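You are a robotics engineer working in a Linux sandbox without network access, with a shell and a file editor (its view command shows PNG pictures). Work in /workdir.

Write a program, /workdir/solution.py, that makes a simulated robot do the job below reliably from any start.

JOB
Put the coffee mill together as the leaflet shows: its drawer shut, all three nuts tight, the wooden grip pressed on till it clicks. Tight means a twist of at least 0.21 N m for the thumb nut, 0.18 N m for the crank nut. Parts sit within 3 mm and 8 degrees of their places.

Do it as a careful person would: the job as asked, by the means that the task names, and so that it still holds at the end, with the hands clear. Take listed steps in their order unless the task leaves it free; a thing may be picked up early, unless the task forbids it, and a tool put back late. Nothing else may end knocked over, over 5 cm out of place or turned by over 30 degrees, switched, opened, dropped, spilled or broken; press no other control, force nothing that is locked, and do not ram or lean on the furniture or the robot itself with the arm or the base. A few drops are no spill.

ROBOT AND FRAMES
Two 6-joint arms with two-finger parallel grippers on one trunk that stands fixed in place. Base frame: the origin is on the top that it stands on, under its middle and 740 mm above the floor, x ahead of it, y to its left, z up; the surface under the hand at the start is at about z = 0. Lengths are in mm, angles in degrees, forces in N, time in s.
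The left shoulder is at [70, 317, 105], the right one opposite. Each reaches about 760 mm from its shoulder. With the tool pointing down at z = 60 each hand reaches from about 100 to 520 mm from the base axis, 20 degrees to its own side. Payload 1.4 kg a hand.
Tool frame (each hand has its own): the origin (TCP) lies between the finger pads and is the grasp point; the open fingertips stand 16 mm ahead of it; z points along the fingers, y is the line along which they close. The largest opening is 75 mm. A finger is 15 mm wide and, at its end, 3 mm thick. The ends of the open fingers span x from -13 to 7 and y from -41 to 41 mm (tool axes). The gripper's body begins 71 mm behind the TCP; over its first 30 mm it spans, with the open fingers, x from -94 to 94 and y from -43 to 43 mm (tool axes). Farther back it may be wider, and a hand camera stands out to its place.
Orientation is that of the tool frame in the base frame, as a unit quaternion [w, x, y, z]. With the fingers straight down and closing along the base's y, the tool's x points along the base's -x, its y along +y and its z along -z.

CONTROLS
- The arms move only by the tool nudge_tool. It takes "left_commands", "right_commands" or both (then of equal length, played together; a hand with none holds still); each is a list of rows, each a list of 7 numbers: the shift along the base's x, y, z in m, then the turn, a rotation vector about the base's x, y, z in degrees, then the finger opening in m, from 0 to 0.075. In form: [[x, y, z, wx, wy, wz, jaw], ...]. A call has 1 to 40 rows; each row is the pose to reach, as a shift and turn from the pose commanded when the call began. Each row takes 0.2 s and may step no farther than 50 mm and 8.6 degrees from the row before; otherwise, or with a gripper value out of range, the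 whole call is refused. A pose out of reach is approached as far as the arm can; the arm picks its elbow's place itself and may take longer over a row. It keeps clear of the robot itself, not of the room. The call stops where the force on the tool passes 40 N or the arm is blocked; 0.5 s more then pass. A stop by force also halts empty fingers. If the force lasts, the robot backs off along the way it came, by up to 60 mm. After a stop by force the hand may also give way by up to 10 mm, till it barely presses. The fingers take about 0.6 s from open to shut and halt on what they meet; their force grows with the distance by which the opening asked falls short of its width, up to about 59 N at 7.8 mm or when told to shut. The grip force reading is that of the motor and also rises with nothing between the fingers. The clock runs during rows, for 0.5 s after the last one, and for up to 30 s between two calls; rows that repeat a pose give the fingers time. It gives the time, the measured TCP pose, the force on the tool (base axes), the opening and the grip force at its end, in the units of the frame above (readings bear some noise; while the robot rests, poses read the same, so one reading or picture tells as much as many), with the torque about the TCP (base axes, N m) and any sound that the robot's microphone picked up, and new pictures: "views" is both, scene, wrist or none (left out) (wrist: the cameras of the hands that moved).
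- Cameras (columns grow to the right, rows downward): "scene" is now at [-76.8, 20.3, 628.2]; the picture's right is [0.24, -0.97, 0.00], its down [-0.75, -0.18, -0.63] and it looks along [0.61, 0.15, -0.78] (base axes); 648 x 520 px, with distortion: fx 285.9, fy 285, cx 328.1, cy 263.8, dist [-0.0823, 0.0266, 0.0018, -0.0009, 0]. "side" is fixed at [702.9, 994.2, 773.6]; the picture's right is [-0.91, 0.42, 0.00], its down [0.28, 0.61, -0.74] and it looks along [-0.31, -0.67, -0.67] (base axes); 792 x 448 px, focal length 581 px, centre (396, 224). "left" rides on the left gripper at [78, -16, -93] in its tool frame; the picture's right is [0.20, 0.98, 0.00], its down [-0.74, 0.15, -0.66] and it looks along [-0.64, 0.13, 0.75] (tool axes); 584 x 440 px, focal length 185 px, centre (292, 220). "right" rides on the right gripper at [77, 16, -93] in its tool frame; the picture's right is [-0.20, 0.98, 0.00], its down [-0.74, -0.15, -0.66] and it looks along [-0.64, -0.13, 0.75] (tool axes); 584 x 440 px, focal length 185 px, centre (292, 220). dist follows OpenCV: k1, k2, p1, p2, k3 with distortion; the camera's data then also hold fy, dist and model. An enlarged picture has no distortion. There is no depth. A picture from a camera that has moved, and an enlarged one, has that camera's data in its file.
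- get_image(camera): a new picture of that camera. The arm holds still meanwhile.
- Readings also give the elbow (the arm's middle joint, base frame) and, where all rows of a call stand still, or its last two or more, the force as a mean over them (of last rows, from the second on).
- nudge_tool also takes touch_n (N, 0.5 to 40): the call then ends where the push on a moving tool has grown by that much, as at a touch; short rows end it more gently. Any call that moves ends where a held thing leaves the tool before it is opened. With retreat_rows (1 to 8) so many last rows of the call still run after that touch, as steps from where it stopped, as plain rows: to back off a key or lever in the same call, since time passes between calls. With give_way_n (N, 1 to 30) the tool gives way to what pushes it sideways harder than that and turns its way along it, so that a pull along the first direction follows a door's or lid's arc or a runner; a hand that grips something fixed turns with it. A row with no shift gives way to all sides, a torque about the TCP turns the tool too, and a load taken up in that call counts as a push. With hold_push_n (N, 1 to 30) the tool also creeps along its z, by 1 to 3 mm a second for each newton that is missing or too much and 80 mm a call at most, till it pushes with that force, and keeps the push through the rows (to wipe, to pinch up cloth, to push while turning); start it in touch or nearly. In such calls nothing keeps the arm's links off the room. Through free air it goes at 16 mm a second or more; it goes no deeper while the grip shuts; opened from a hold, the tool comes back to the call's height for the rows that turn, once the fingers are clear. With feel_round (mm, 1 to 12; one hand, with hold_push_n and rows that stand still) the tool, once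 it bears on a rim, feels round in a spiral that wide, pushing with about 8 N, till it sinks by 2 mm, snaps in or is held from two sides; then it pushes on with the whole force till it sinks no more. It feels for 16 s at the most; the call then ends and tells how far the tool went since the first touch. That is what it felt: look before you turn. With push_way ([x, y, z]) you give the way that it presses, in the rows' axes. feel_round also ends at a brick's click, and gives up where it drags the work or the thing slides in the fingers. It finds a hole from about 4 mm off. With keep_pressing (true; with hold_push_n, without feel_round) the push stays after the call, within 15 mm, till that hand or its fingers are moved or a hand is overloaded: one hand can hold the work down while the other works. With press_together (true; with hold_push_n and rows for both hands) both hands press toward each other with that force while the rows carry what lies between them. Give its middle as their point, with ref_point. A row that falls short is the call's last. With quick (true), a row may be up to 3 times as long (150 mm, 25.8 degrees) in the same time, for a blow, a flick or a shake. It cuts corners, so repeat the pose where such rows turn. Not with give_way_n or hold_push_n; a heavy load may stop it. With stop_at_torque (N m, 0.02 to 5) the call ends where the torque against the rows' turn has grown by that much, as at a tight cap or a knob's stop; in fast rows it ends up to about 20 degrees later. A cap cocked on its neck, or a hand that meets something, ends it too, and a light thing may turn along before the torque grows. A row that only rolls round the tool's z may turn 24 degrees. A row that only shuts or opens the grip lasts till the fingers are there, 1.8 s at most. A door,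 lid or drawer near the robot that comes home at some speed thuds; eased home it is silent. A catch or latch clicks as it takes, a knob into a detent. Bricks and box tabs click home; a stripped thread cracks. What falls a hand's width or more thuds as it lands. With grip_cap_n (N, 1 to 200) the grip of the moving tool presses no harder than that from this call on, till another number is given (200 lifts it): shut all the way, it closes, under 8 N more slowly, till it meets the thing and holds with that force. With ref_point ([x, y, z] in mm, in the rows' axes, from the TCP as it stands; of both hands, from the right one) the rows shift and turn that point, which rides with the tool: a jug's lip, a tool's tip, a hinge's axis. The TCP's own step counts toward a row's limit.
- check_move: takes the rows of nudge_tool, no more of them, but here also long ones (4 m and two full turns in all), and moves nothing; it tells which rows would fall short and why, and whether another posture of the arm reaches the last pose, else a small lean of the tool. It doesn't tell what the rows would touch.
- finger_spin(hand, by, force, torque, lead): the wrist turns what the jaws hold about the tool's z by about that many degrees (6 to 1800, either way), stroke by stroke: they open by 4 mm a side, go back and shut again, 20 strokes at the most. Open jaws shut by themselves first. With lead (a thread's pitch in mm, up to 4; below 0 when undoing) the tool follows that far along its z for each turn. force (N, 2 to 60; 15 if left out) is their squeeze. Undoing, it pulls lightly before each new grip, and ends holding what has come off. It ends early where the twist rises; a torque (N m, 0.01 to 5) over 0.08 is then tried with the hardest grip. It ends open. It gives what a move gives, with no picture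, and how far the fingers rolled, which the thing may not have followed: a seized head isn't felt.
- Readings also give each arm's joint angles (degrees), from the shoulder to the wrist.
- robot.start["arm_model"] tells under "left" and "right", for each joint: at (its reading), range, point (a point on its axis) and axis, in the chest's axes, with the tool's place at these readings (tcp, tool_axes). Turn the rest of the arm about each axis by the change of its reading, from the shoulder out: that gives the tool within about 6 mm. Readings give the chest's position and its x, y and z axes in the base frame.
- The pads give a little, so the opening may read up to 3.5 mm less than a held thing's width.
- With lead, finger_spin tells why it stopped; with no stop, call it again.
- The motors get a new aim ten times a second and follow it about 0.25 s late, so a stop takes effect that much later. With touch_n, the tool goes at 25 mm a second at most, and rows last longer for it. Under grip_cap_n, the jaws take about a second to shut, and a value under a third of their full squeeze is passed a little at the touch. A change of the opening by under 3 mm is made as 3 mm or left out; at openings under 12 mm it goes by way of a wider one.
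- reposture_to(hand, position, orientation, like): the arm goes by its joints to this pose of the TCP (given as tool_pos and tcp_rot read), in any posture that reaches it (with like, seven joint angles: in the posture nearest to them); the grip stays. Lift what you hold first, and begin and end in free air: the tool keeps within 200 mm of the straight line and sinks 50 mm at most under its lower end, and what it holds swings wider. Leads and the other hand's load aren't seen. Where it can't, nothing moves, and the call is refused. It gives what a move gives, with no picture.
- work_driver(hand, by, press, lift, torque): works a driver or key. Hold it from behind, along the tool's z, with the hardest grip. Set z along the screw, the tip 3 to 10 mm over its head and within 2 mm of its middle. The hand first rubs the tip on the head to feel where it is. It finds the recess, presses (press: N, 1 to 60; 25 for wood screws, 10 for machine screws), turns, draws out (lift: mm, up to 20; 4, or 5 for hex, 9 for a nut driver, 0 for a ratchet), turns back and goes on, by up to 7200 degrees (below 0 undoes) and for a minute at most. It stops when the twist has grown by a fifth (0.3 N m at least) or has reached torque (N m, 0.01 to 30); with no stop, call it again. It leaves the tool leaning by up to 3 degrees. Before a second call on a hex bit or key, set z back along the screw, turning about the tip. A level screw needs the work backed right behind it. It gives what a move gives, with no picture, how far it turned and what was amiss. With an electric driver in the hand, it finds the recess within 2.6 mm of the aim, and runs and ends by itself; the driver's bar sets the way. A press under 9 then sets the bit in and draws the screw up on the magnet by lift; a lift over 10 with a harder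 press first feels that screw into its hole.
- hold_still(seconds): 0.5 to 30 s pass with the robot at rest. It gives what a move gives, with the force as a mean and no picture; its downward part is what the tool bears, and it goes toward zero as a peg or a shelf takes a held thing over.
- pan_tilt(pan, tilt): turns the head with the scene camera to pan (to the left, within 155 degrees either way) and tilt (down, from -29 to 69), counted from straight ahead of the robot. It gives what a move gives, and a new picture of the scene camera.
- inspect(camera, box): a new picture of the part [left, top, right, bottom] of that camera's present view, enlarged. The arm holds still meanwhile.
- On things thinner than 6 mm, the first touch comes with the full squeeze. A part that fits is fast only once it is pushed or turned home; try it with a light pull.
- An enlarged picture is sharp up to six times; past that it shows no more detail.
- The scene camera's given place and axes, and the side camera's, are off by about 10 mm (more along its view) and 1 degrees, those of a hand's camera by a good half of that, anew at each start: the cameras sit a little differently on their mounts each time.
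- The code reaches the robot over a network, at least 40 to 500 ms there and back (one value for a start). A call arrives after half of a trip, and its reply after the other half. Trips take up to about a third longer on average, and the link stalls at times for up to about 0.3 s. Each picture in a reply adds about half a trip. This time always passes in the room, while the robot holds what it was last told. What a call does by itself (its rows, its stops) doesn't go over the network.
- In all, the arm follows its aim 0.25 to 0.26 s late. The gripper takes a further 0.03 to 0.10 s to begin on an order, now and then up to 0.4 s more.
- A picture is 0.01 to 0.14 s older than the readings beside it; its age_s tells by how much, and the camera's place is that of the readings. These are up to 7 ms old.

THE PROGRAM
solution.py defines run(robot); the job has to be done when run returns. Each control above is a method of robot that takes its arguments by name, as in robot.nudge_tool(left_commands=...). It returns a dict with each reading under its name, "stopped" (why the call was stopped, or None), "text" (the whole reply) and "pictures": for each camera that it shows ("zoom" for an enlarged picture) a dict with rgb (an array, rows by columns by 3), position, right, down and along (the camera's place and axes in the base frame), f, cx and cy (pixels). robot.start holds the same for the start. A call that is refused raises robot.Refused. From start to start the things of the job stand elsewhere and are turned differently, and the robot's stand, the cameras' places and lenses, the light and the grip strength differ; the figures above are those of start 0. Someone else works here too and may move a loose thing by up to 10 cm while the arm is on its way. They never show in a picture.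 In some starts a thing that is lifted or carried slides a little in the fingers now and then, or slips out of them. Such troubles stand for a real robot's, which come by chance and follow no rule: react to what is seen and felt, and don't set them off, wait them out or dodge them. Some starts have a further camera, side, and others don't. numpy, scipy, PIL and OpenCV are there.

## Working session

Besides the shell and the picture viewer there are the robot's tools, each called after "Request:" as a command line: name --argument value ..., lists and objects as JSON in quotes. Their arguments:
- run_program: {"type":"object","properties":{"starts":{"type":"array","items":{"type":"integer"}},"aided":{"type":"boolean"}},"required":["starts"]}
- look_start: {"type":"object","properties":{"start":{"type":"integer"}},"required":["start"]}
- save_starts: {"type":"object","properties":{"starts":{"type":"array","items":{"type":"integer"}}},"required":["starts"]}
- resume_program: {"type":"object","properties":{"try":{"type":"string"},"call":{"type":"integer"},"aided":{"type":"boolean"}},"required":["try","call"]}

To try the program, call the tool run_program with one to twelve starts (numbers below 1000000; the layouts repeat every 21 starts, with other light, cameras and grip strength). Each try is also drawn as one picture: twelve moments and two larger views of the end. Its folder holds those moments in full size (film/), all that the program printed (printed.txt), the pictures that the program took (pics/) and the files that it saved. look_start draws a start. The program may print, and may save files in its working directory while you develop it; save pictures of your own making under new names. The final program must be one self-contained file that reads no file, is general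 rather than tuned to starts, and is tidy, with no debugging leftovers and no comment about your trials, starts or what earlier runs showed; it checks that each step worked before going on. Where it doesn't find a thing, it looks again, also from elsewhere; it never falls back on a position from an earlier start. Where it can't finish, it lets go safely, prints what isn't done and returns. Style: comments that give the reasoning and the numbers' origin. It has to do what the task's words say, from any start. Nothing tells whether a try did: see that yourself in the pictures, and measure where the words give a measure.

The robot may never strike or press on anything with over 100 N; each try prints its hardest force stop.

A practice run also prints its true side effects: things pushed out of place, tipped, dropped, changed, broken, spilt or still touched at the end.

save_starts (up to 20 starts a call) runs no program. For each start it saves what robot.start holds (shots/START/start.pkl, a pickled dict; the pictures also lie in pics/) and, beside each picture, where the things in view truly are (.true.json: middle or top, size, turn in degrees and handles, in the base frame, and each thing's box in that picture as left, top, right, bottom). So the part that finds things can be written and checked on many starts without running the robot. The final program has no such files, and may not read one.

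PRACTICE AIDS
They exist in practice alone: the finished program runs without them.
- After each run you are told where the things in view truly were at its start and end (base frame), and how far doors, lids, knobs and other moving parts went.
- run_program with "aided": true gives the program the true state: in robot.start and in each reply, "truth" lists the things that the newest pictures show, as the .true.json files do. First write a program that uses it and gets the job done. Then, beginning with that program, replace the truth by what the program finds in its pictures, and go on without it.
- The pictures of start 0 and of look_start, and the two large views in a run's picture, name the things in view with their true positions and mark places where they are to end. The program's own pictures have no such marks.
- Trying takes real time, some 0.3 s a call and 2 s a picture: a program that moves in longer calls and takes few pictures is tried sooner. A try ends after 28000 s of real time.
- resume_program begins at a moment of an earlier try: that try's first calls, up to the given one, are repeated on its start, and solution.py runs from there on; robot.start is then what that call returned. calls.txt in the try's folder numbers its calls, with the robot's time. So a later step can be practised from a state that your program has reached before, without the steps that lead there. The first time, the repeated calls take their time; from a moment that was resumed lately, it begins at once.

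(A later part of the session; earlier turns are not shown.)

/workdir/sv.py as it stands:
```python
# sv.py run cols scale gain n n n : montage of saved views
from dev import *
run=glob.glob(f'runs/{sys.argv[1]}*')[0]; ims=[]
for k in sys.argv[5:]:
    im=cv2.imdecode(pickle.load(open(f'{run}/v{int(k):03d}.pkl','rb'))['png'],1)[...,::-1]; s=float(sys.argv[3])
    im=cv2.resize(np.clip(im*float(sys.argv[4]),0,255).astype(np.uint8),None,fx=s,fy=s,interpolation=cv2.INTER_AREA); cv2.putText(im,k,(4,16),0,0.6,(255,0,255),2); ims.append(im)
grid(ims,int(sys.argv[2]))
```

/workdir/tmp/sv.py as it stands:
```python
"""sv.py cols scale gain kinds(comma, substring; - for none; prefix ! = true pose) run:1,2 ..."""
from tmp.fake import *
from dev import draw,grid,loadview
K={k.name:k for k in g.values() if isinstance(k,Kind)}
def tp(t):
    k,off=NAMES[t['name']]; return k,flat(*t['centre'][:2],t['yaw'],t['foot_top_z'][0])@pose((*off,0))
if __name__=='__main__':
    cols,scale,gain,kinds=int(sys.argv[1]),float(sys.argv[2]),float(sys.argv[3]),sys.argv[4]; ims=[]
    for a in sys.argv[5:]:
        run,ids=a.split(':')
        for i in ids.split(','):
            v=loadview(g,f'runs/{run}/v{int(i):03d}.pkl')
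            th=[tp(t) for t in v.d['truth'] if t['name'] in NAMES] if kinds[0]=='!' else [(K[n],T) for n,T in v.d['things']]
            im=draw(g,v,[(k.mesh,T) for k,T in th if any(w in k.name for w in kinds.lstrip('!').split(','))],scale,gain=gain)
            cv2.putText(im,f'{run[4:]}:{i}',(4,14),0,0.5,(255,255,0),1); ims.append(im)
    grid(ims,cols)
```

```bash
cd /workdir && sed -n '/STEP 16/,$p' runs/032_start13/log.txt | grep -v "sight_case.*fit" | sed 's/  */ /g' | cut -c1-175 | awk '!/stroke/ || (NR%3==0)' | head -150
```

```text
STEP 16 put the crank arm on #529 884s cpu 59 real 1123
 sight_loose v185 #531 crank arm scene => fit(0.76 n217 s0.5 [ 0.3 0.3 -0.4 -0.1 0. 0. ]) 
 > take_thing #531 884s cpu 61 crank arm way(left lean 0 w14 score 19 extra blk [])
 sight_loose v186 #533 crank arm left => fit(0.66 n574 s0.5 [-1.1 -0.9 -0.2 -0. -0.1 -0.2]) 
 sight_held v187 #537 left => fit(0.62 n210 s1.0 [-0.5 0.2 0.2 -0.2 -0.2 0.1]) 
 > put_down #537 898s cpu 62 left way(left lean 0 w14 score 14 extra blk [])
 sight_held v188 #539 left => fit(0.63 n211 s0.2 [ 0. 0.1 -0. -0.1 0.1 -0.2]) 
 sink #541 True [ -99.6 -235.8 4.8] -> [ -99.2 -236. 0.7] short 0.3 F [-1.7, -2.0, -1.5]
 > take_thing #543 908s cpu 62 crank arm way(left lean 41 w14 score 16 extra blk [])
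 sight_loose v189 #545 crank arm left => fit(0.68 n488 s0.9 [1.4 0.9 0.3 0.1 0. 0.1]) 
 sight_held v190 #549 left => fit(0.68 n352 s0.8 [ 0.2 0.2 0.7 0.4 0.2 -0.1]) 
 sight_held v191 #551 left => fit(0.68 n353 s0.6 [ 0.1 -0.1 -0.1 -0. 0. -0. ]) 
 sight_case v192 #552 left 0.5 => None 
 sight_case v193 #553 left 0.5 => None 
 sight_case v194 #554 left 0.6 => None 
 > feel_in #555 925s cpu 64 left
 sink #560 True [ -0. -0. 208.6] -> [ 0.2 0.7 202.7] short -0.2 F [2.8, 1.2, 1.4]
 sink #561 True [ 0.2 0.7 202.7] -> [ -0.2 0.1 199.7] short 0.8 F [2.5, 0.6, 0.5]
 sink #562 True [ -0.2 0.1 199.7] -> [ -0.1 0. 189.8] short -0.1 F [2.7, -0.3, 1.1]
 sink #563 True [ -0.1 0. 189.8] -> [ 0. 0.4 186.4] short 0.5 F [2.0, 0.7, 0.3]
 sink #564 True [ 0. 0.4 186.4] -> [ -0. 0.4 178.7] short 0.8 F [1.3, 1.2, 1.8]
 sight_seated v196 #567 crank arm left 1.0 1.0 2.0 1.0 1.0 2.0 => fit(0.50 n254 s2.8 [ 2.4 -2. 0.7 -0.1 -0.7 0.4]) TRUE [ 0.1 3.5 172. ] yaw 90 tilt 4
 state 17 call 568
STEP 17 tighten the crank nut #568 944s cpu 64 real 1224
 sight_seated v198 #570 crank arm scene 1.0 2.0 2.0 5.0 => fit(0.72 n534 s2.7 [ 2.2 -1.5 0.9 2.8 3.3 0.5]) TRUE [ 0.1 3.5 172. ] yaw 90 tilt 4
 > take_thing #570 944s cpu 65 crank nut way(left lean 41 w27 score 19 extra blk [])
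 sight_loose v199 #572 crank nut left => fit(0.50 n169 s1.3 [ 1.7 0.4 0.6 0.1 -0. 1.6]) 
 sight_held v200 #578 left => fit(0.59 n158 s2.2 [-0. 0. -0.8 -1. -6. 0.1]) 
 sight_held v201 #580 left => fit(0.53 n148 s0.6 [ 0. 0.2 0. -0.4 -0.8 -0. ]) 
 sight_case v202 #581 left 0.5 => None 
 > feel_in #582 963s cpu 67 left
 sink #587 False [ 0.7 0.3 208.3] -> [ -1.6 3.5 205.7] short 2.5 F [2.0, 0.3, 5.3]
 sink #591 False [ -0.7 0.9 209.4] -> [ -2.6 2.5 205.6] short 2.5 F [1.1, -0.7, 3.2]
 sink #594 False [ 0.4 -0.9 208.9] -> [ -1.4 1.6 205.7] short 2.6 F [0.8, 0.3, 3.6]
 sink #597 False [ 1.5 -2.3 208.4] -> [ -0.3 0.2 205.8] short 2.7 F [1.2, 0.4, 4.5]
 sink #601 False [ -1. 0.4 208.8] -> [ -3.7 2.3 205.6] short 2.5 F [0.7, -0.8, 3.7]
 sink #605 False [ -1.6 2.6 209. ] -> [ -3.7 4.6 205.4] short 2.3 F [1.0, 0.5, 4.5]
 sink #609 False [ 2. -0.5 208.7] -> [ 0.1 2.5 205.5] short 2.4 F [1.5, -0.1, 4.9]
 sink #613 False [ -1.4 -2. 208.9] -> [ -3.2 -0. 205.7] short 2.6 F [-0.3, -0.5, 3.0]
 sink #617 False [ 1.1 1.9 208.9] -> [ -1.5 3.4 205.6] short 2.5 F [1.7, -1.4, 4.7]
 sink #623 False [ -3. 1.7 208.5] -> [ -5.6 4.7 205.2] short 2.0 F [1.4, 0.2, 4.7]
 sink #626 False [ -1.5 -0.1 209.1] -> [ -5.3 4. 205.3] short 2.1 F [1.4, -1.1, 5.3]
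 sink #629 False [ 0.4 -2.3 208. ] -> [ -2.8 0.8 205.5] short 2.4 F [-0.5, -0.5, 4.5]
 TROUBLE #630 1028s the crank nut doesn't go on ['fasten_crank_nut', 'fasten', 'put_on', 'w', 'feel_in']
 sight_seated v205 #634 crank arm scene 1.0 2.0 2.0 5.0 => fit(0.70 n534 s0.5 [-0.4 0.4 -0.5 -0.1 0.1 0.2]) TRUE [ -0. 2.8 172. ] yaw 91 tilt 4
 sight_held v206 #636 left => fit(0.53 n156 s0.3 [-0. 0.1 0. -0.2 -0. 0. ]) 
 > feel_in #637 1032s cpu 68 left
 sink #640 False [ 0. 0.1 209.6] -> [ -2.3 2. 205.8] short 2.7 F [1.4, -0.7, 4.1]
 sink #643 False [ 0.5 -1.1 209.1] -> [ -1.5 1.1 205.8] short 2.7 F [2.1, -0.4, 4.4]
 sink #646 False [ -1.2 1.1 208.8] -> [ -3.8 3.8 205.5] short 2.4 F [2.1, -0.5, 1.1]
 sink #650 False [ 1.8 -1.2 208.5] -> [ 0.4 1.6 205.9] short 2.8 F [2.1, -1.6, 4.2]
 sink #656 False [ 0.9 1.4 209.1] -> [ -1.6 3.5 205.5] short 2.4 F [0.5, 0.5, 5.2]
 sink #660 False [ -1.6 -0.8 208.1] -> [ -2.4 2. 205.6] short 2.5 F [0.2, -0.2, 4.5]
 sink #664 False [ -1.6 2.4 209.5] -> [ -2.5 3.9 205.6] short 2.5 F [0.2, 0.5, 2.8]
 sink #668 False [ 1.2 -2.8 209.4] -> [ -2. -0.3 205.6] short 2.5 F [0.8, -1.6, 4.8]
 sink #672 False [ 2. 0.2 208.3] -> [ -0.7 3.8 205.4] short 2.2 F [2.2, 0.3, 4.1]
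 sink #678 False [ -2.9 0.8 209.2] -> [ -3.7 2.8 205.7] short 2.6 F [2.0, -0.6, 3.3]
 sink #682 False [ -0.5 -1.9 209.3] -> [ -2.9 0.2 206.2] short 3.1 F [1.3, -1.6, 3.6]
 sink #685 False [ 3.2 -3. 208.8] -> [ 0.8 0.4 206.1] short 2.7 F [1.5, 0.1, 4.6]
 TROUBLE #686 1098s the crank nut doesn't go on ['fasten_crank_nut', 'fasten', 'put_on', 'w', 'feel_in']
 sight_seated v209 #690 crank arm scene 1.0 2.0 2.0 5.0 => fit(0.70 n530 s0.4 [ 0.1 0.6 -0. 0. 0. 0.3]) TRUE [ 0. 4.2 172. ] yaw 91 tilt 4
 sight_held v210 #692 left => fit(0.50 n155 s2.0 [ 0.1 1.1 -0.1 0.7 0.5 0.3]) 
 sight_case v211 #693 left 0.5 => None 
 > feel_in #694 1102s cpu 70 left
 sink #697 False [ -0.5 -0.4 209.3] -> [ -1.9 1.1 205.8] short 2.8 F [2.1, -0.5, 2.7]
 sink #701 False [ 0.7 -0.2 209. ] -> [ -1.1 0.7 205.9] short 2.9 F [1.9, 0.2, 3.7]
 sink #704 False [ -0.8 1.5 209.9] -> [ -2.7 2.8 205.7] short 2.7 F [0.9, -0.2, 3.0]
 sink #707 False [ 1.2 -1.6 209.7] -> [ -0.2 0.2 206. ] short 3.0 F [-1.8, 0.0, 0.0]
 sink #711 False [ -2.3 0.9 209.1] -> [ -3.5 2.5 205.3] short 2.2 F [0.5, 0.5, 2.5]
 sink #716 False [ 0.9 1.7 209.7] -> [ 0. 2.7 205.7] short 2.6 F [1.9, 1.3, 4.3]
 sink #720 False [ -0.2 -2.2 209.1] -> [ -2.1 0.4 205.8] short 2.6 F [1.4, 0.3, 4.6]
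 sink #723 False [ 2.7 -0.3 209.1] -> [ 1.1 1.7 205.9] short 2.7 F [1.7, -0.3, 4.6]
 sink #728 True [ -1.5 2.5 209.2] -> [ -3.2 3.8 203.9] short 0.9 F [0.8, 0.1, 0.5]
 sink #730 True [ -3.2 3.8 203.9] -> [ -3.7 3.8 198.9] short -0.1 F [2.0, -0.7, 1.8]
 sink #731 True [ -3.7 3.8 198.9] -> [ -3.4 4.1 199. ] short 1.0 F [-0.6, -0.3, -3.2]
 > reach_crank #732 1154s cpu 70 way(right lean 90 w8 score 19 extra blk [])
 sight_seated v213 #734 crank arm right 1.0 2.0 2.0 5.0 => fit(0.67 n447 s3.7 [-1.3 5.6 1.1 0.7 -0.6 0.3]) TRUE [ -0. 2.8 173. ] yaw 91 tilt 4
 > screw #738 1164s cpu 71 crank nut way(left lean 41 w27 score 46 extra 120 blk []) right
 stroke 2 #743 1179s twist 0.04 gap 26.5 lag [ 0.6 1.1 -2. ] -0.3 z 197.0 [ 0.4 -0.7 0.4] TRUE [ -0.5 2.6 197. ] yaw 23 tilt 1
 stroke 5 #747 1195s twist 0.04 gap 26.5 lag [ 0.3 1.3 -2.3] -0.7 z 196.0 [ 0.8 -0.5 0.3] TRUE [ 0.9 4. 195. ] yaw 27 tilt 2
 stroke 8 #751 1211s twist 0.09 gap 26.5 lag [ 0.3 -0.3 -1.6] -0.3 z 195.0 [ 0.6 -0.6 -0. ] TRUE [ 2.3 4. 195. ] yaw 29 tilt 2
 stroke 11 #755 1228s twist 0.09 gap 26.5 lag [ 0. 0.8 -2.4] -0.5 z 194.0 [ 0.4 -0.5 -0.2] TRUE [ 2.4 5.4 193. ] yaw 29 tilt 2
 stroke 14 #759 1245s twist 0.03 gap 26.5 lag [ 0.2 0.8 -2.5] -0.6 z 193.0 [ 0.6 -0.3 -0.3] TRUE [ 2.4 5.4 192. ] yaw 29 tilt 2
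 stroke 17 #763 1262s twist 0.09 gap 26.5 lag [-0.4 0.4 -2.6] -0.7 z 192.0 [ 0.8 -0.4 -1.1] TRUE [ 1.6 4.7 191. ] yaw 29 tilt 2
 stroke 20 #768 1280s twist 0.14 gap 26.3 lag [-1.5 0.9 -2.4] -0.5 z 191.4 [ 5. 0.1 -1.1] TRUE [ -0.5 1.2 191. ] yaw 142 tilt 1
 stroke 23 #772 1296s twist 0.16 gap 26.5 lag [-0.5 0.4 -2.1] -1.0 z 191.4 [ 6.4 0.7 -0.7] TRUE [ 0.9 1.2 191. ] yaw 139 tilt 1
 stroke 26 #776 1312s twist 0.18 gap 26.8 lag [-0.5 0.5 -2.1] -0.8 z 191.4 [ 6.9 0.7 -0.6] TRUE [ 0.9 1.2 191. ] yaw 138 tilt 1
 TROUBLE #783 1332s the crank nut doesn't get tight ['fasten_crank_nut', 'fasten', 'w', 'screw']
 sight_seated v215 #787 crank arm scene 1.0 2.0 2.0 5.0 => fit(0.73 n417 s4.2 [ 1.7 -6.2 -1.7 -2.4 -1.4 -5.9]) TRUE [ 1.3 3.5 176. ] yaw 85 tilt 1
 > reach_crank #791 1343s cpu 73 way(right lean 90 w8 score 19 extra blk [])
 sight_seated v216 #793 crank arm right 1.0 2.0 2.0 5.0 => fit(0.66 n464 s3.5 [-1.5 5. 1.1 0.3 -0.2 0.6]) TRUE [ 1.3 3.5 176. ] yaw 85 tilt 1
 > screw #797 1353s cpu 73 crank nut way(left lean 41 w27 score 46 extra 120 blk []) right
 stroke 1 #799 1363s twist 0.34 gap 27.0 lag [ 1.6 0.9 -0.9] -1.5 z 191.4 [ 6. -0.7 -0.2] 
 stroke 4 #803 1379s twist 0.41 gap 26.8 lag [ 1. -0.8 -1. ] -1.5 z 191.4 [ 7.1 -0.6 0.2] 
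 stroke 7 #807 1395s twist 0.41 gap 26.8 lag [-0. -0. -1.4] -2.0 z 191.4 [ 7. -0.6 0.2] 
 stroke 10 #811 1411s twist 0.36 gap 26.8 lag [-0.1 -0.1 -1.2] -1.7 z 191.4 [ 7.1 -0.6 0.2] 
 stroke 13 #815 1427s twist 0.39 gap 26.8 lag [ 0.2 -0.2 -1.4] -1.7 z 191.4 [ 6.9 -0.7 0. ] 
 stroke 16 #819 1443s twist 0.44 gap 26.8 lag [ 0.5 -0.7 -1.2] -2.0 z 191.4 [ 7.2 -0.8 -0.3] 
 stroke 19 #823 1459s twist 0.44 gap 26.8 lag [ 0.4 -0.6 -1. ] -2.1 z 191.4 [ 7. -0.9 -0.4] 
 stroke 22 #827 1476s twist 0.46 gap 26.8 lag [-0.3 0.4 -1.1] -1.9 z 191.4 [ 7.3 -0.9 -0.4] 
 stroke 25 #831 1492s twist 0.44 gap 26.8 lag [ 0.1 -0.2 -1. ] -2.2 z 191.4 [ 7.2 -0.9 -0.4] 
 stroke 28 #835 1508s twist 0.41 gap 26.8 lag [ 0.3 -0.6 -1.8] -2.4 z 191.4 [ 7.2 -1. -0.6] 
 TROUBLE #840 1517s the crank nut doesn't get tight ['fasten_crank_nut', 'fasten', 'w', 'screw']
 sight_seated v218 #844 crank arm scene 1.0 2.0 2.0 5.0 => fit(0.72 n418 s2.8 [ 0.9 -3.9 -1.2 -0.3 0.2 -7. ]) TRUE [ 1.4 2.7 176. ] yaw 78 tilt 1
 > reach_crank #849 1530s cpu 75 way(right lean 90 w8 score 20 extra blk [])
 sight_seated v219 #851 crank arm right 1.0 2.0 2.0 5.0 => fit(0.70 n457 s1.9 [-1.5 1.7 0.7 -0.8 0.1 1.4]) TRUE [ 1.4 2.7 176. ] yaw 78 tilt 1
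 > screw #854 1539s cpu 76 crank nut way(left lean 41 w27 score 38 extra 70 blk []) right
 stroke 0 #855 1542s twist 0.56 gap 26.5 lag [ 2. -0.3 -1.6] -2.0 z 191.4 [ 0.7 -1. 0.8] 
 stroke 3 #859 1554s twist 0.67 gap 26.5 lag [-0. 0.3 -1.7] -2.0 z 191.4 [ 0.6 -0.9 0.9] 
 sight_seated v220 #866 crank nut left 1.0 1.0 2.0 1.0 1.0 2.0 => fit(0.61 n179 s3.0 [-3. -0.3 1.8 -0.2 -0.8 0.6]) TRUE [ 1.6 3.3 191. ] yaw 124 tilt 1
 state 18 call 867
STEP 18 press the wooden grip on #867 1568s cpu 76 real 3402
 sight_seated v222 #869 crank arm scene 1.0 2.0 2.0 5.0 => fit(0.72 n344 s1.2 [ 1. -0.3 0.2 1. 0.8 -3.5]) TRUE [ 1.5 2.1 176. ] yaw 77 tilt 1
 > take_thing #869 1568s cpu 78 wooden grip way(right lean 86 w38 score 11 extra blk [])
 !! #871 1578s nudge_tool None ['right hand out of reach, approached as far as the arm can: row 19 (row 19: the arm would meet the other arm; short by 21.0 mm and 2.0 degrees)
 TROUBLE #871 1578s the arm couldn't follow ['fit_grip', 'put_on', 'fetch', 'shift', 'w', 'take_thing', 'approach', 'travel', 'follow', 'glide', 'play']
 sight_seated v224 #875 crank arm scene 1.0 2.0 2.0 5.0 => fit(0.77 n441 s0.6 [ 0.5 0.3 -0.4 0.1 -0. 0.2]) TRUE [ 1.5 2.1 176. ] yaw 77 tilt 1
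 > take_thing #875 1580s cpu 80 wooden grip way(right lean 86 w38 score 11 extra blk [])
 !! #876 1583s nudge_tool None ['right hand out of reach, approached as far as the arm can: row 1 (row 1: the arm would meet the other arm; short by 10.0 mm and 1.0 degrees)',
 TROUBLE #876 1583s the arm couldn't follow ['fit_grip', 'put_on', 'fetch', 'shift', 'w', 'take_thing', 'approach', 'travel', 'follow', 'glide', 'play']
 sight_seated v226 #880 crank arm scene 1.0 2.0 2.0 5.0 => fit(0.76 n447 s0.6 [ 0.5 0.2 -0.5 0. -0.1 -0. ]) TRUE [ 1.5 2.1 176. ] yaw 77 tilt 1
 > take_thing #880 1585s cpu 82 wooden grip way(right lean 86 w38 score 11 extra blk [])
 !! #881 1588s nudge_tool None ['right hand out of reach, approached as far as the arm can: row 1 (row 1: the arm would meet the other arm; short by 10.0 mm and 1.0 degrees)',
 TROUBLE #881 1588s the arm couldn't follow ['fit_grip', 'put_on', 'fetch', 'shift', 'w', 'take_thing', 'approach', 'travel', 'follow', 'glide', 'play']
 sight_seated v228 #885 crank arm scene 1.0 2.0 2.0 5.0 => fit(0.75 n415 s0.6 [ 0.5 0.1 -0.5 0.2 -0.1 0.3]) TRUE [ 1.5 2.1 176. ] yaw 77 tilt 1
 > take_thing #885 1589s cpu 84 wooden grip way(right lean 86 w38 score 11 extra blk [])
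 !! #886 1592s nudge_tool None ['right hand out of reach, approached as far as the arm can: row 1 (row 1: the arm would meet the other arm; short by 10.0 mm and 1.0 degrees)',
 TROUBLE #886 1592s the arm couldn't follow ['fit_grip', 'put_on', 'fetch', 'shift', 'w', 'take_thing', 'approach', 'travel', 'follow', 'glide', 'play']
 sight_seated v230 #890 crank arm scene 1.0 2.0 2.0 5.0 => fit(0.75 n408 s0.5 [ 0.4 0.1 -0.4 -0.2 -0. -0.2]) TRUE [ 1.5 2.1 176. ] yaw 77 tilt 1
 > take_thing #890 1594s cpu 86 wooden grip way(right lean 86 w38 score 11 extra blk [])
 !! #891 1598s nudge_tool None ['right hand out of reach, approached as far as the arm can: row 1 (row 1: the arm would meet the other arm; short by 9.0 mm and 1.0 degrees)', 
 TROUBLE #891 1598s the arm couldn't follow ['fit_grip', 'put_on', 'fetch', 'shift', 'w', 'take_thing', 'approach', 'travel', 'follow', 'glide', 'play']
 sight_seated v232 #895 crank arm scene 1.0 2.0 2.0 5.0 => fit(0.76 n412 s0.4 [ 0.3 0.1 -0.3 0. -0.1 -0. ]) TRUE [ 1.5 2.1 176. ] yaw 77 tilt 1
 > take_thing #895 1599s cpu 88 wooden grip way(right lean 86 w38 score 11 extra blk [])
 !! #896 1603s nudge_tool None ['right hand out of reach, approached as far as the arm can: row 1 (row 1: the arm would meet the other arm; short by 10.0 mm and 1.0 degrees)',
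 TROUBLE #896 1603s the arm couldn't follow ['fit_grip', 'put_on', 'fetch', 'shift', 'w', 'take_thing', 'approach', 'travel', 'follow', 'glide', 'play']
FAILED #896 1603s the arm couldn't follow
END drawer TRUE [ -0.2 -55.6 14. ] yaw -0 tilt 0
END cone burr TRUE [ 0.9 1.2 93. ] yaw 107 tilt 1
END spindle TRUE [ 0.9 1.2 65. ] yaw -25 tilt 1
END crank nut TRUE [ 1.6 3.3 191. ] yaw 124 tilt 1
END hopper cover TRUE [ 0.9 1.2 141. ] yaw 162 tilt 1
END sleeve TRUE [ 2.3 1.2 115. ] yaw 28 tilt 1
END lock ring TRUE [ 0.9 2.6 170. ] yaw -163 tilt 1
END thumb nut TRUE [-60. 0.8 95. ] yaw 86 tilt 0
END thumb nut TRUE [60.3 0.1 95. ] yaw 141 tilt 0
END thrust washer TRUE [ 0.9 1.2 85. ] yaw 107 tilt 1
END hopper TRUE [ 0.9 1.2 89. ] yaw -180 tilt 0
END outer burr TRUE [ 0.1 0.5 81. ] yaw 60 tilt 0
END crank arm TRUE [ 1.5 2.1 176. ] yaw 77 tilt 1
```

```bash
cd /workdir && ./lg 032_start29 "STEP 2" | cut -c1-190 | head -90; for s in 38 31 13; do echo == $s; ./lg 032_start$s "STEP 2" "STEP 5" | cut -c1-190| head -40; done
```

```text
STEP 2 put the drawer in #135 211s cpu 25 real 253
 > take_thing #137 211s cpu 27 drawer way(left lean 20 w55 score 16 extra blk [])
 sight_loose v86 #140 drawer left => fit(0.65 n477 s4.5 [-0.6 0.5 -3. -0.3 -0. 0.5]) 
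 sight_held v87 #145 left => fit(0.49 n251 s1.3 [ 0.3 0.1 0.5 -0.3 0.3 -0.5]) 
 > put_down #145 227s cpu 27 left way(left lean 20 w55 score 14 extra blk [])
 sight_held v88 #148 left => fit(0.52 n251 s1.3 [-0.1 0.2 0.1 0.2 -0.2 0.1]) 
 > take_thing #152 246s cpu 28 drawer way(left lean 20 w55 score 13 extra blk [])
 sight_loose v89 #154 drawer left => fit(0.70 n561 s2.1 [ 1.5 -3.4 -1. 0.1 0. -0.4]) 
 sight_held v90 #159 left => fit(0.54 n287 s1.5 [ 0.3 0.4 -1.1 -0.3 -0.1 0.3]) 
 sight_held v91 #161 left => fit(0.65 n324 s2.2 [-0.2 -0. -3.1 -0.8 -0.1 -0.5]) 
 sight_case v92 #162 left 0.5 => None 
 sight_case v93 #163 left 0.5 => None 
 sight_case v94 #164 left 0.6 => None 
STEP 3 shut the drawer #174 289s cpu 29 real 334
 sight_seated v98 #179 drawer right 2.0 4.0 0.7 1.5 0.3 1.5 => fit(0.78 n188 s5.0 [-2.6 5.8 -3.3 3.6 1.4 0.7]) TRUE [ 1.2 -113.7 10. ] yaw -0 tilt 4
 sight_seated v100 #188 drawer right 2.0 4.0 0.7 1.5 0.3 1.5 => fit(0.70 n247 s2.1 [ 2.8 -6.9 -0.4 0.7 0. -0.6]) TRUE [ -0.4 -64.9 14. ] yaw -0 tilt 0
 TROUBLE #188 314s the drawer isn't home ['shut_drawer']
 sight_seated v104 #195 drawer right 2.0 4.0 0.7 1.5 0.3 1.5 => fit(0.75 n292 s0.8 [ 0.2 -1.5 0.5 -0.4 -0.1 0.4]) TRUE [ -0.4 -64.9 14. ] yaw -0 tilt 0
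 sight_seated v106 #205 drawer right 2.0 4.0 0.7 1.5 0.3 1.5 => fit(0.71 n284 s0.7 [0.9 0. 0. 0.2 0. 0.8]) TRUE [ 1.2 -56.7 14. ] yaw 1 tilt 0
STEP 4 bring the case within reach #206 337s cpu 31 real 376
 > slide_case #208 337s cpu 36 way(right lean 42 w41 score 18 extra blk [])
STEP 5 put the outer burr on #230 380s cpu 38 real 415
 > take_thing #232 380s cpu 39 outer burr way(left lean 15 w35 score 20 extra blk [])
 sight_loose v113 #235 outer burr left => fit(0.62 n612 s1.5 [-0.4 -0.2 -1.2 -0.1 0.2 0.1]) 
 sight_held v114 #239 left => fit(0.53 n549 s1.1 [-0. 0.3 -0.4 0.4 -0.2 1.3]) 
 sight_held v115 #241 left => fit(0.54 n554 s0.8 [-0. -0.1 -0. 0.5 -0.3 0.7]) 
 > feel_in #242 402s cpu 40 left
 sight_seated v117 #252 outer burr left 1.0 1.0 2.0 1.0 1.0 2.0 => fit(0.67 n282 s1.5 [ 0. -0.1 0.4 -0.1 1. -2.3]) TRUE [-0.2 0.5 81. ] yaw 178 tilt 0
STEP 6 put the spindle on #253 420s cpu 40 real 448
 > take_thing #255 420s cpu 41 spindle way(left lean 25 w6 score 20 extra blk [])
 sight_loose v120 #257 spindle left => fit(0.73 n357 s3.2 [-0.2 -2.8 1.4 -0.5 0.2 -2. ]) 
 TROUBLE #259 430s the fingers met something ['fit', 'put_on', 'fetch', 'w', 'take_thing', 'come_in']
 > take_thing #262 432s cpu 42 spindle way(left lean 25 w6 score 20 extra blk [])
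 sight_loose v122 #264 spindle left => fit(0.73 n583 s2.6 [-0.1 -0.8 -0.1 -0.5 0.4 -0.6]) 
 sight_held v123 #270 left => fit(0.70 n417 s1.4 [ 0.4 0.4 0.9 1.1 1. -1.3]) 
 sight_held v124 #272 left => fit(0.66 n414 s0.4 [ 0. -0. 0. -0. -0. -0.5]) 
 sight_held v127 #275 left => fit(0.65 n413 s0.2 [ 0. 0. 0. -0. 0. -0.2]) 
 sight_tilt v127 #275 left => fit(0.81 n212 s1.1 [-0.2 1.7 0.3 0.2 0.2 0.2]) TRUE [ -1.3 3.3 114. ] yaw -179 tilt 0
 > feel_in #275 450s cpu 43 left
 sink #280 False [ 0.8 -0.9 84.6] -> [ 0.8 0. 80.8] short 2.8 F [0.7, -0.8, 6.4]
 sink #286 False [-0. 0.7 84.6] -> [ 0.1 2.7 80.6] short 2.6 F [0.4, -0.8, 6.3]
 sight_seated v128 #295 spindle left 1.0 1.0 2.0 1.0 1.0 2.0 => fit(0.79 n483 s1.8 [ 0.5 0.8 -2.7 0. 0.8 1.3]) TRUE [-1.1 0.2 65. ] yaw -178 tilt 0
STEP 7 put the thrust washer on #296 485s cpu 44 real 507
 > take_thing #298 485s cpu 44 thrust washer way(left lean 35 w19 score 20 extra blk [])
 sight_loose v131 #300 thrust washer left => fit(0.80 n371 s1.0 [-2.5 0.5 -0.2 0.1 0. -3. ]) 
 sight_held v132 #306 left => fit(0.60 n280 s0.8 [-0. 0.2 0.1 0.5 -1.4 0.2]) 
 sight_held v133 #308 left => fit(0.69 n281 s0.6 [ 0. -0. -0.3 -1. -1.3 -0.1]) 
 > feel_in #309 506s cpu 45 left
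 sight_seated v135 #319 thrust washer left 1.0 1.0 2.0 1.0 1.0 2.0 => fit(0.72 n185 s0.5 [-0.1 0.1 -0.8 -0.3 0.1 -0.1]) TRUE [-1.1 0.2 85. ] yaw 152 tilt 0
STEP 8 put the cone burr on #320 526s cpu 45 real 542
 > take_thing #322 526s cpu 45 cone burr way(right lean 41 w24 score 19 extra blk [])
 sight_loose v138 #325 cone burr right => None 
 > forget #325 536s cpu 46 cone burr
 TROUBLE #325 536s the cone burr isn't where it was ['fit', 'put_on', 'fetch', 'w', 'take_thing', 'approach']
 FOUND cone burr [135.1 210. 11. ] 0 v142
 > take_thing #331 538s cpu 47 cone burr way(right lean 41 w24 score 20 extra blk [])
 sight_loose v143 #333 cone burr right => None 
 > forget #333 543s cpu 47 cone burr
 TROUBLE #333 543s the cone burr isn't where it was ['fit', 'put_on', 'fetch', 'w', 'take_thing', 'approach']
 > find_all #341 554s cpu 48 
 FOUND cone burr [135.1 209.9 11. ] 0 v150
 > take_thing #343 554s cpu 49 cone burr way(right lean 41 w24 score 20 extra blk [])
 sight_loose v151 #345 cone burr right => None 
 > forget #345 560s cpu 49 cone burr
 TROUBLE #345 560s the cone burr isn't where it was ['fit', 'put_on', 'fetch', 'w', 'take_thing', 'approach']
 > find_all #353 571s cpu 50 
 FOUND cone burr [135.1 209.9 11. ] 0 v158
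 > take_thing #355 571s cpu 50 cone burr way(right lean 41 w24 score 20 extra blk [])
 sight_loose v159 #357 cone burr right => None 
 > forget #357 577s cpu 51 cone burr
 TROUBLE #357 577s the cone burr isn't where it was ['fit', 'put_on', 'fetch', 'w', 'take_thing', 'approach']
 > find_all #365 588s cpu 52 
 FOUND cone burr [135.1 209.9 11. ] 0 v166
 > take_thing #367 588s cpu 52 cone burr way(right lean 41 w24 score 20 extra blk [])
 sight_loose v167 #369 cone burr right => None 
 > forget #369 595s cpu 53 cone burr
 TROUBLE #369 595s the cone burr isn't where it was ['fit', 'put_on', 'fetch', 'w', 'take_thing', 'approach']
 > find_all #377 606s cpu 54 
 FOUND cone burr [135.1 209.9 11. ] 0 v174
 > take_thing #379 606s cpu 54 cone burr way(right lean 41 w24 score 20 extra blk [])
 sight_loose v175 #381 cone burr right => None 
 > forget #381 612s cpu 55 cone burr
 TROUBLE #381 612s the cone burr isn't where it was ['fit', 'put_on', 'fetch', 'w', 'take_thing', 'approach']
FAILED #381 612s the cone burr isn't where it was
END drawer TRUE [ -1.2 -57.1 14. ] yaw 0 tilt 0
END spindle TRUE [-1.1 0.2 65. ] yaw -178 tilt 0
END thrust washer TRUE [-1.1 0.2 85. ] yaw 152 tilt 0
END outer burr TRUE [-0.2 0.5 81. ] yaw 178 tilt 0
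FINISHED #387 622s cpu 55 real 627

== 38
STEP 2 put the drawer in #91 121s cpu 22 real 163
 > take_thing #93 121s cpu 23 drawer way(left lean 20 w55 score 14 extra blk [])
 sight_loose v57 #96 drawer left => fit(0.70 n483 s2.7 [-1.6 0.2 -1.6 0. 0.1 -0. ]) 
 sight_held v58 #101 left => fit(0.47 n252 s1.5 [ 0.3 -0.1 0.5 -0.1 0.1 -0.4]) 
 sight_held v59 #103 left => fit(0.55 n252 s2.4 [ 0.2 -0.3 -0.2 0.1 0. 0.1]) 
STEP 3 shut the drawer #112 152s cpu 24 real 196
 sight_seated v63 #116 drawer left 2.0 4.0 0.7 1.5 0.3 1.5 => fit(0.67 n353 s3.6 [-0.6 0.9 -2.1 -2.6 -2.6 0.1]) TRUE [ -0.7 -117.2 10. ] yaw -0 tilt 4
 sight_case v64 #124 left 0.5 => None 
 sight_seated v66 #126 drawer left 2.0 4.0 0.7 1.5 0.3 1.5 => fit(0.47 n134 s2.4 [-5. 2. -1.3 -0.7 -0.5 0.4]) TRUE [ 0. -74. 14.] yaw -0 tilt 0
 TROUBLE #126 168s the drawer isn't home ['shut_drawer']
 sight_seated v70 #133 drawer left 2.0 4.0 0.7 1.5 0.3 1.5 => fit(0.49 n246 s1.0 [-1.4 1.2 -0. 0.9 0.9 0. ]) TRUE [ 0. -74. 14.] yaw -0 tilt 0
 sight_seated v72 #140 drawer left 2.0 4.0 0.7 1.5 0.3 1.5 => fit(0.61 n295 s1.3 [-3.3 3.4 0.2 -0. 0.1 0.3]) TRUE [ 0. -59.9 14. ] yaw -0 tilt 0
 TROUBLE #140 182s the drawer isn't home ['shut_drawer']
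 sight_seated v76 #147 drawer left 2.0 4.0 0.7 1.5 0.3 1.5 => fit(0.73 n291 s1.3 [ 0. -0.1 0.9 -0.7 -0.8 0.1]) TRUE [ 0. -59.9 14. ] yaw -0 tilt 0
 sight_seated v78 #154 drawer left 2.0 4.0 0.7 1.5 0.3 1.5 => fit(0.74 n288 s1.6 [-0.3 1.2 1.1 -0.8 -0.7 -0.5]) TRUE [ -1.3 -56.3 14. ] yaw -1 tilt 0
STEP 4 bring the case within reach #155 198s cpu 28 real 249
== 31
STEP 2 put the drawer in #64 92s cpu 20 real 125
 > take_thing #66 92s cpu 21 drawer way(left lean 20 w55 score 16 extra blk [])
 sight_loose v42 #68 drawer left => fit(0.67 n481 s3.0 [ 1.9 -0.4 -2.1 -0.1 -0.1 -0.2]) 
 sight_held v43 #72 left => fit(0.47 n441 s1.5 [ 0.1 0.2 2.2 0.1 -0.1 -0.2]) 
 sight_held v44 #74 left => fit(0.45 n448 s0.9 [ 0.1 0.1 0.4 -2.1 -0.9 -0.1]) 
STEP 3 shut the drawer #100 151s cpu 22 real 197
 sight_seated v49 #105 drawer left 2.0 4.0 0.7 1.5 0.3 1.5 => fit(0.67 n451 s2.2 [-2. 2.7 -1. -1.4 -1.2 -0.1]) TRUE [ -0.6 -118.9 9. ] yaw -0 tilt 4
 sight_case v50 #114 left 0.5 => None 
 sight_case v51 #115 left 0.5 => None 
 sight_seated v53 #117 drawer left 2.0 4.0 0.7 1.5 0.3 1.5 => None TRUE [ 0.3 -81.3 14. ] yaw -0 tilt 0
STEP 4 bring the case within reach #118 180s cpu 24 real 228
 > slide_case #121 180s cpu 27 way(left lean 30 w60 score 14 extra blk [])
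 !! #131 204s nudge_tool stopped in row 3 (left hand): the force on the tool passed its limit at 40 N (the readings are from after the stop); the commanded pose is now th
 TROUBLE #134 209s stopped in row 3 (left hand): the force on the tool passed its limit at 40 N (the readings are from after the stop); the commanded pose is now the meas
== 13
STEP 2 put the drawer in #72 85s cpu 18 real 128
 > clear #75 85s cpu 19 way(left lean 15 w8 score -17 extra 34 blk ['crank arm'])
 > take_thing #75 85s cpu 19 crank arm way(left lean 15 w14 score 18 extra blk [])
 sight_loose v50 #77 crank arm left => None 
 > forget #77 89s cpu 20 crank arm
 TROUBLE #77 89s the crank arm isn't where it was ['insert_drawer', 'fetch', 'w', 'clear', 'shift', 'w', 'take_thing', 'approach']
 FOUND crank arm [208.4 415.7 14. ] -108 v54
 > take_thing #83 92s cpu 21 drawer way(left lean 20 w55 score 16 extra blk [])
 sight_loose v55 #85 drawer left => fit(0.68 n483 s2.7 [ 1.9 0.3 -2.4 -0.2 -0.1 -2.9]) 
 sight_held v56 #89 left => fit(0.58 n252 s2.4 [ 0.5 0.1 0.6 -0.5 -0.4 -0.1]) 
 sight_held v57 #92 left => fit(0.59 n252 s0.2 [-0.1 -0.1 -0. 0. 0.1 -0.2]) 
STEP 3 shut the drawer #102 132s cpu 23 real 184
 sight_seated v64 #109 drawer left 2.0 4.0 0.7 1.5 0.3 1.5 => fit(0.63 n339 s4.0 [-1.2 0.8 -2.4 -2.9 -2.8 0.1]) TRUE [ -0.7 -120. 9. ] yaw -0 tilt 4
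 sight_seated v66 #119 drawer left 2.0 4.0 0.7 1.5 0.3 1.5 => fit(0.73 n172 s2.2 [-5.6 5. 0.7 -0.7 -0.7 0.3]) TRUE [ 0. -67. 14.] yaw -0 tilt 0
 TROUBLE #119 153s the drawer isn't home ['shut_drawer']
 sight_seated v72 #128 drawer left 2.0 4.0 0.7 1.5 0.3 1.5 => fit(0.73 n302 s0.4 [-0.7 0.1 0.2 -0.1 -0.1 0. ]) TRUE [ 0. -67. 14.] yaw -0 tilt 0
 sight_seated v74 #136 drawer left 2.0 4.0 0.7 1.5 0.3 1.5 => fit(0.83 n247 s1.3 [ 2.1 -1.6 0.7 -0.8 -0.7 -0.2]) TRUE [ -0.7 -56.3 14. ] yaw -0 tilt 0
STEP 4 bring the case within reach #137 170s cpu 25 real 230
```

```bash
cd /workdir && ./py tmp/sv.py 3 0.9 1.3 - 032_start29:143,151 032_start13:50 032_start38:63,66 032_start31:53; grep -E "^#(10[4-9]|11[0-9]|12[0-3]) " runs/032_start38/replies.txt | sed 's/\["[a-z]* joints allow[^"]*"\]//' | cut -c1-200; grep -E "^#(7[5-9]|8[0-9]|9[0-9]|10[0-9]|11[0-7]|12[5-9]|13[01]) " runs/032_start31/replies.txt | sed 's/\["[a-z]* joints allow[^"]*"\]//' | cut -c1-200
```

```text
#104 138.4 [184] inspect ['left', 4] [] None
#105 141.2 [186] nudge_tool [7]  ('left', [292.6, 200.7, 52.7], [-0.8, -1.0, 0.9], 54.2, 49.5)
#106 142.3 [187] nudge_tool [2]  ('left', [292.4, 199.9, 52.5], [-0.4, 1.3, 0.9], 54.2, 49.8)
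#107 144.1 [189] nudge_tool [6]  ('left', [298.8, 191.8, 52.0], [-4.7, 2.6, 2.7], 54.2, 49.9)
#108 145.5 [191] nudge_tool [4]  ('left', [306.0, 184.0, 52.4], [-2.2, 0.8, 0.4], 54.2, 49.7)
#109 147.6 [193] nudge_tool [7]  ('left', [321.7, 168.9, 51.9], [-3.2, 2.5, 0.7], 54.2, 49.8)
#110 148.8 [194] nudge_tool [2]  ('left', [322.0, 169.1, 51.9], [0.3, 0.3, 0.8], 65.3, 0.1)
#111 150.6 [195] nudge_tool [6]  ('left', [321.3, 171.6, 85.6], [-0.7, -1.2, -1.7], 65.3, 0.0)
#112 151.7 [196] hold_still [0.5] [] None
#113 151.7 [198] inspect ['scene', 4] [] None
#114 155.8 [200] nudge_tool [15]  ('left', [281.6, 212.0, 90.3], [-2.7, -1.1, -1.7], 34.2, 0.0)
#115 155.8 [201] inspect ['left', 4] [] None
#116 155.8 [202] inspect ['left', 4] [] None
#117 158.5 [203] nudge_tool [7]  ('left', [283.2, 209.3, 50.2], [0.7, 1.7, 1.9], 34.2, 0.0)
#118 159.5 [204] nudge_tool [2]  ('left', [284.6, 208.5, 50.9], [-2.1, 1.4, -1.2], 34.2, 0.0)
#119 160.7 [204] nudge_tool [2]  ('left', [284.5, 209.6, 50.9], [-1.4, -0.2, 0.1], 17.6, 49.8)
#120 163.0 [207] nudge_tool [8]  ('left', [314.0, 176.7, 49.7], [-12.4, 12.1, 18.4], 17.6, 49.9)
#121 165.2 [210] nudge_tool [8]  ('left', [318.8, 172.6, 49.2], [-12.5, 11.3, 18.5], 17.6, 50.0)
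#122 166.4 [211] nudge_tool [2]  ('left', [330.0, 163.6, 53.6], [-0.6, 1.3, 1.8], 34.6, 0.1)
#123 168.3 [213] nudge_tool [6]  ('left', [324.7, 167.8, 88.6], [1.1, -0.6, -0.4], 34.6, 0.1)
#75 109.8 [152] inspect ['left', 4] [] None
#76 113.3 [155] nudge_tool [7]  ('left', [265.5, 355.2, 47.7], [-0.5, 2.7, 8.6], 54.3, 59.5)
#77 114.5 [156] nudge_tool [2]  ('left', [265.7, 355.4, 46.8], [-2.5, 2.4, 7.4], 54.3, 60.1)
#78 115.7 [157] nudge_tool [2]  ('left', [265.4, 356.0, 46.3], [-1.7, 0.4, 10.2], 54.3, 59.7)
#79 117.7 [161] nudge_tool [6]  ('left', [270.6, 347.6, 46.2], [-3.6, 3.8, 12.5], 54.3, 60.0)
#80 119.3 [163] nudge_tool [4]  ('left', [272.7, 341.7, 46.4], [-0.7, 4.3, 11.3], 54.3, 59.6)
#81 121.1 [165] nudge_tool [5]  ('left', [266.5, 354.9, 44.7], [1.7, -0.3, 2.0], 54.3, 59.5)
#82 122.5 [167] nudge_tool [3]  ('left', [265.9, 355.1, 42.9], [1.8, 1.5, 9.7], 54.3, 59.8)
#83 123.7 [168] nudge_tool [2]  ('left', [265.9, 355.2, 43.2], [1.7, 0.6, 7.3], 54.3, 59.9)
#84 125.0 [170] nudge_tool [2]  ('left', [266.0, 355.0, 43.2], [1.8, 1.0, 7.2], 54.3, 59.3)
#85 127.0 [172] nudge_tool [6]  ('left', [268.4, 350.2, 44.8], [-3.4, 4.2, 10.5], 54.3, 59.8)
#86 128.6 [175] nudge_tool [4]  ('left', [265.6, 357.4, 42.9], [2.3, 0.6, -0.2], 54.3, 59.3)
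#87 130.2 [176] nudge_tool [4]  ('left', [262.0, 357.9, 43.6], [-0.2, 0.3, 1.6], 54.3, 59.6)
#88 131.4 [178] nudge_tool [2]  ('left', [261.8, 357.3, 44.1], [-0.8, -0.3, -2.2], 54.3, 60.0)
#89 132.6 [179] nudge_tool [2]  ('left', [261.3, 357.0, 46.5], [0.4, 0.6, -2.0], 54.3, 59.7)
#90 134.6 [181] nudge_tool [6]  ('left', [265.0, 347.8, 45.8], [-2.6, 2.9, -2.1], 54.3, 60.0)
#91 136.2 [183] nudge_tool [4]  ('left', [262.2, 356.9, 46.6], [1.2, 0.1, 0.4], 54.3, 59.0)
#92 137.8 [185] nudge_tool [4]  ('left', [266.5, 359.4, 46.0], [-1.0, 0.3, 0.6], 54.3, 59.9)
#93 139.0 [186] nudge_tool [2]  ('left', [266.1, 358.5, 44.8], [-2.0, -0.3, -1.8], 54.3, 59.8)
#94 140.2 [187] nudge_tool [2]  ('left', [267.2, 357.4, 45.1], [-0.2, 0.7, -1.5], 54.3, 59.7)
#95 142.2 [190] nudge_tool [6]  ('left', [272.4, 345.1, 45.3], [-3.6, 0.1, -1.5], 54.3, 59.6)
#96 143.8 [191] nudge_tool [4]  ('left', [275.8, 338.4, 45.0], [-2.9, -0.4, -0.9], 54.3, 59.9)
#97 146.0 [193] nudge_tool [7]  ('left', [284.3, 320.4, 46.1], [-2.7, 2.6, 5.4], 54.3, 60.2)
#98 147.4 [195] nudge_tool [2]  ('left', [285.3, 318.6, 45.4], [-1.9, 0.4, 0.4], 65.2, 0.1)
#99 149.4 [196] nudge_tool [6]  ('left', [286.3, 321.0, 79.7], [0.3, 0.2, -2.0], 65.2, 0.1)
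#100 150.7 [197] hold_still [0.5] [] None
#101 150.7 [198] inspect ['scene', 4] [] None
#102 150.7 [200] inspect ['scene', 4] [] None
#103 160.1 [205] nudge_tool [36]  ('left', [261.8, 361.2, 81.4], [-0.6, -2.8, 0.3], 34.2, 0.1)
#104 160.1 [207] inspect ['left', 4] [] None
#105 160.1 [208] inspect ['left', 4] [] None
#106 163.4 [210] nudge_tool [7]  ('left', [263.9, 360.9, 41.5], [-1.2, -2.5, 1.4], 34.2, 0.1)
#107 164.6 [210] nudge_tool [2]  ('left', [263.9, 360.9, 41.5], [-1.3, -2.4, -0.2], 34.2, 0.0)
#108 165.8 [211] nudge_tool [2]  ('left', [262.4, 361.1, 42.3], [1.4, 0.9, -1.1], 34.2, 0.1)
#109 167.2 [213] nudge_tool [2]  ('left', [262.1, 361.3, 42.6], [1.3, -0.4, -0.8], 17.4, 60.2)
#110 169.6 [215] nudge_tool [8]  ('left', [291.0, 316.3, 44.3], [-5.8, 9.7, 9.6], 17.4, 60.0)
#111 171.8 [218] nudge_tool [7]  ('left', [296.0, 309.1, 44.3], [-6.6, 9.7, 12.3], 17.4, 59.8)
#112 173.2 [219] nudge_tool [2]  ('left', [296.0, 304.7, 42.8], [-1.3, 0.0, 1.7], 34.4, 0.0)
#113 175.2 [220] nudge_tool [6]  ('left', [292.1, 311.8, 77.4], [-0.2, -0.1, -1.8], 34.4, 0.1)
#114 175.2 [221] inspect ['left', 4] [] None
#115 175.2 [223] inspect ['left', 4] [] None
#116 175.2 [226] inspect ['left', 4] [] None
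#117 175.2 [227] inspect ['left', 4] [] None
#125 195.4 [245] nudge_tool [2]  ('left', [301.0, 197.9, 97.4], [0.0, -1.0, 2.8], 60.2, 59.2)
#126 196.8 [246] nudge_tool [3]  ('left', [302.2, 196.1, 97.4], [-2.2, 2.9, 9.8], 59.9, 58.2)
#127 198.2 [248] nudge_tool [3]  ('left', [307.3, 191.2, 98.5], [-4.2, 2.3, 4.7], 59.4, 53.7)
#128 199.6 [250] nudge_tool [3]  ('left', [314.7, 186.0, 98.8], [-0.4, 0.2, 9.3], 59.1, 52.0)
#129 201.5 [252] nudge_tool [3]  ('left', [320.9, 180.8, 99.9], [-4.6, 1.8, 9.7], 58.5, 60.0)
#130 202.9 [255] nudge_tool [3]  ('left', [327.5, 174.4, 101.3], [-8.1, 2.7, 14.0], 57.4, 54.9)
#131 204.3 [256] nudge_tool [3] ["left joints allow a turn about the tool's z of: [110.0, -140.0]", 'stops so far: 1, the hardest at 40 N', 'stopped in row 3 (left hand): the force on the tool passed 
```

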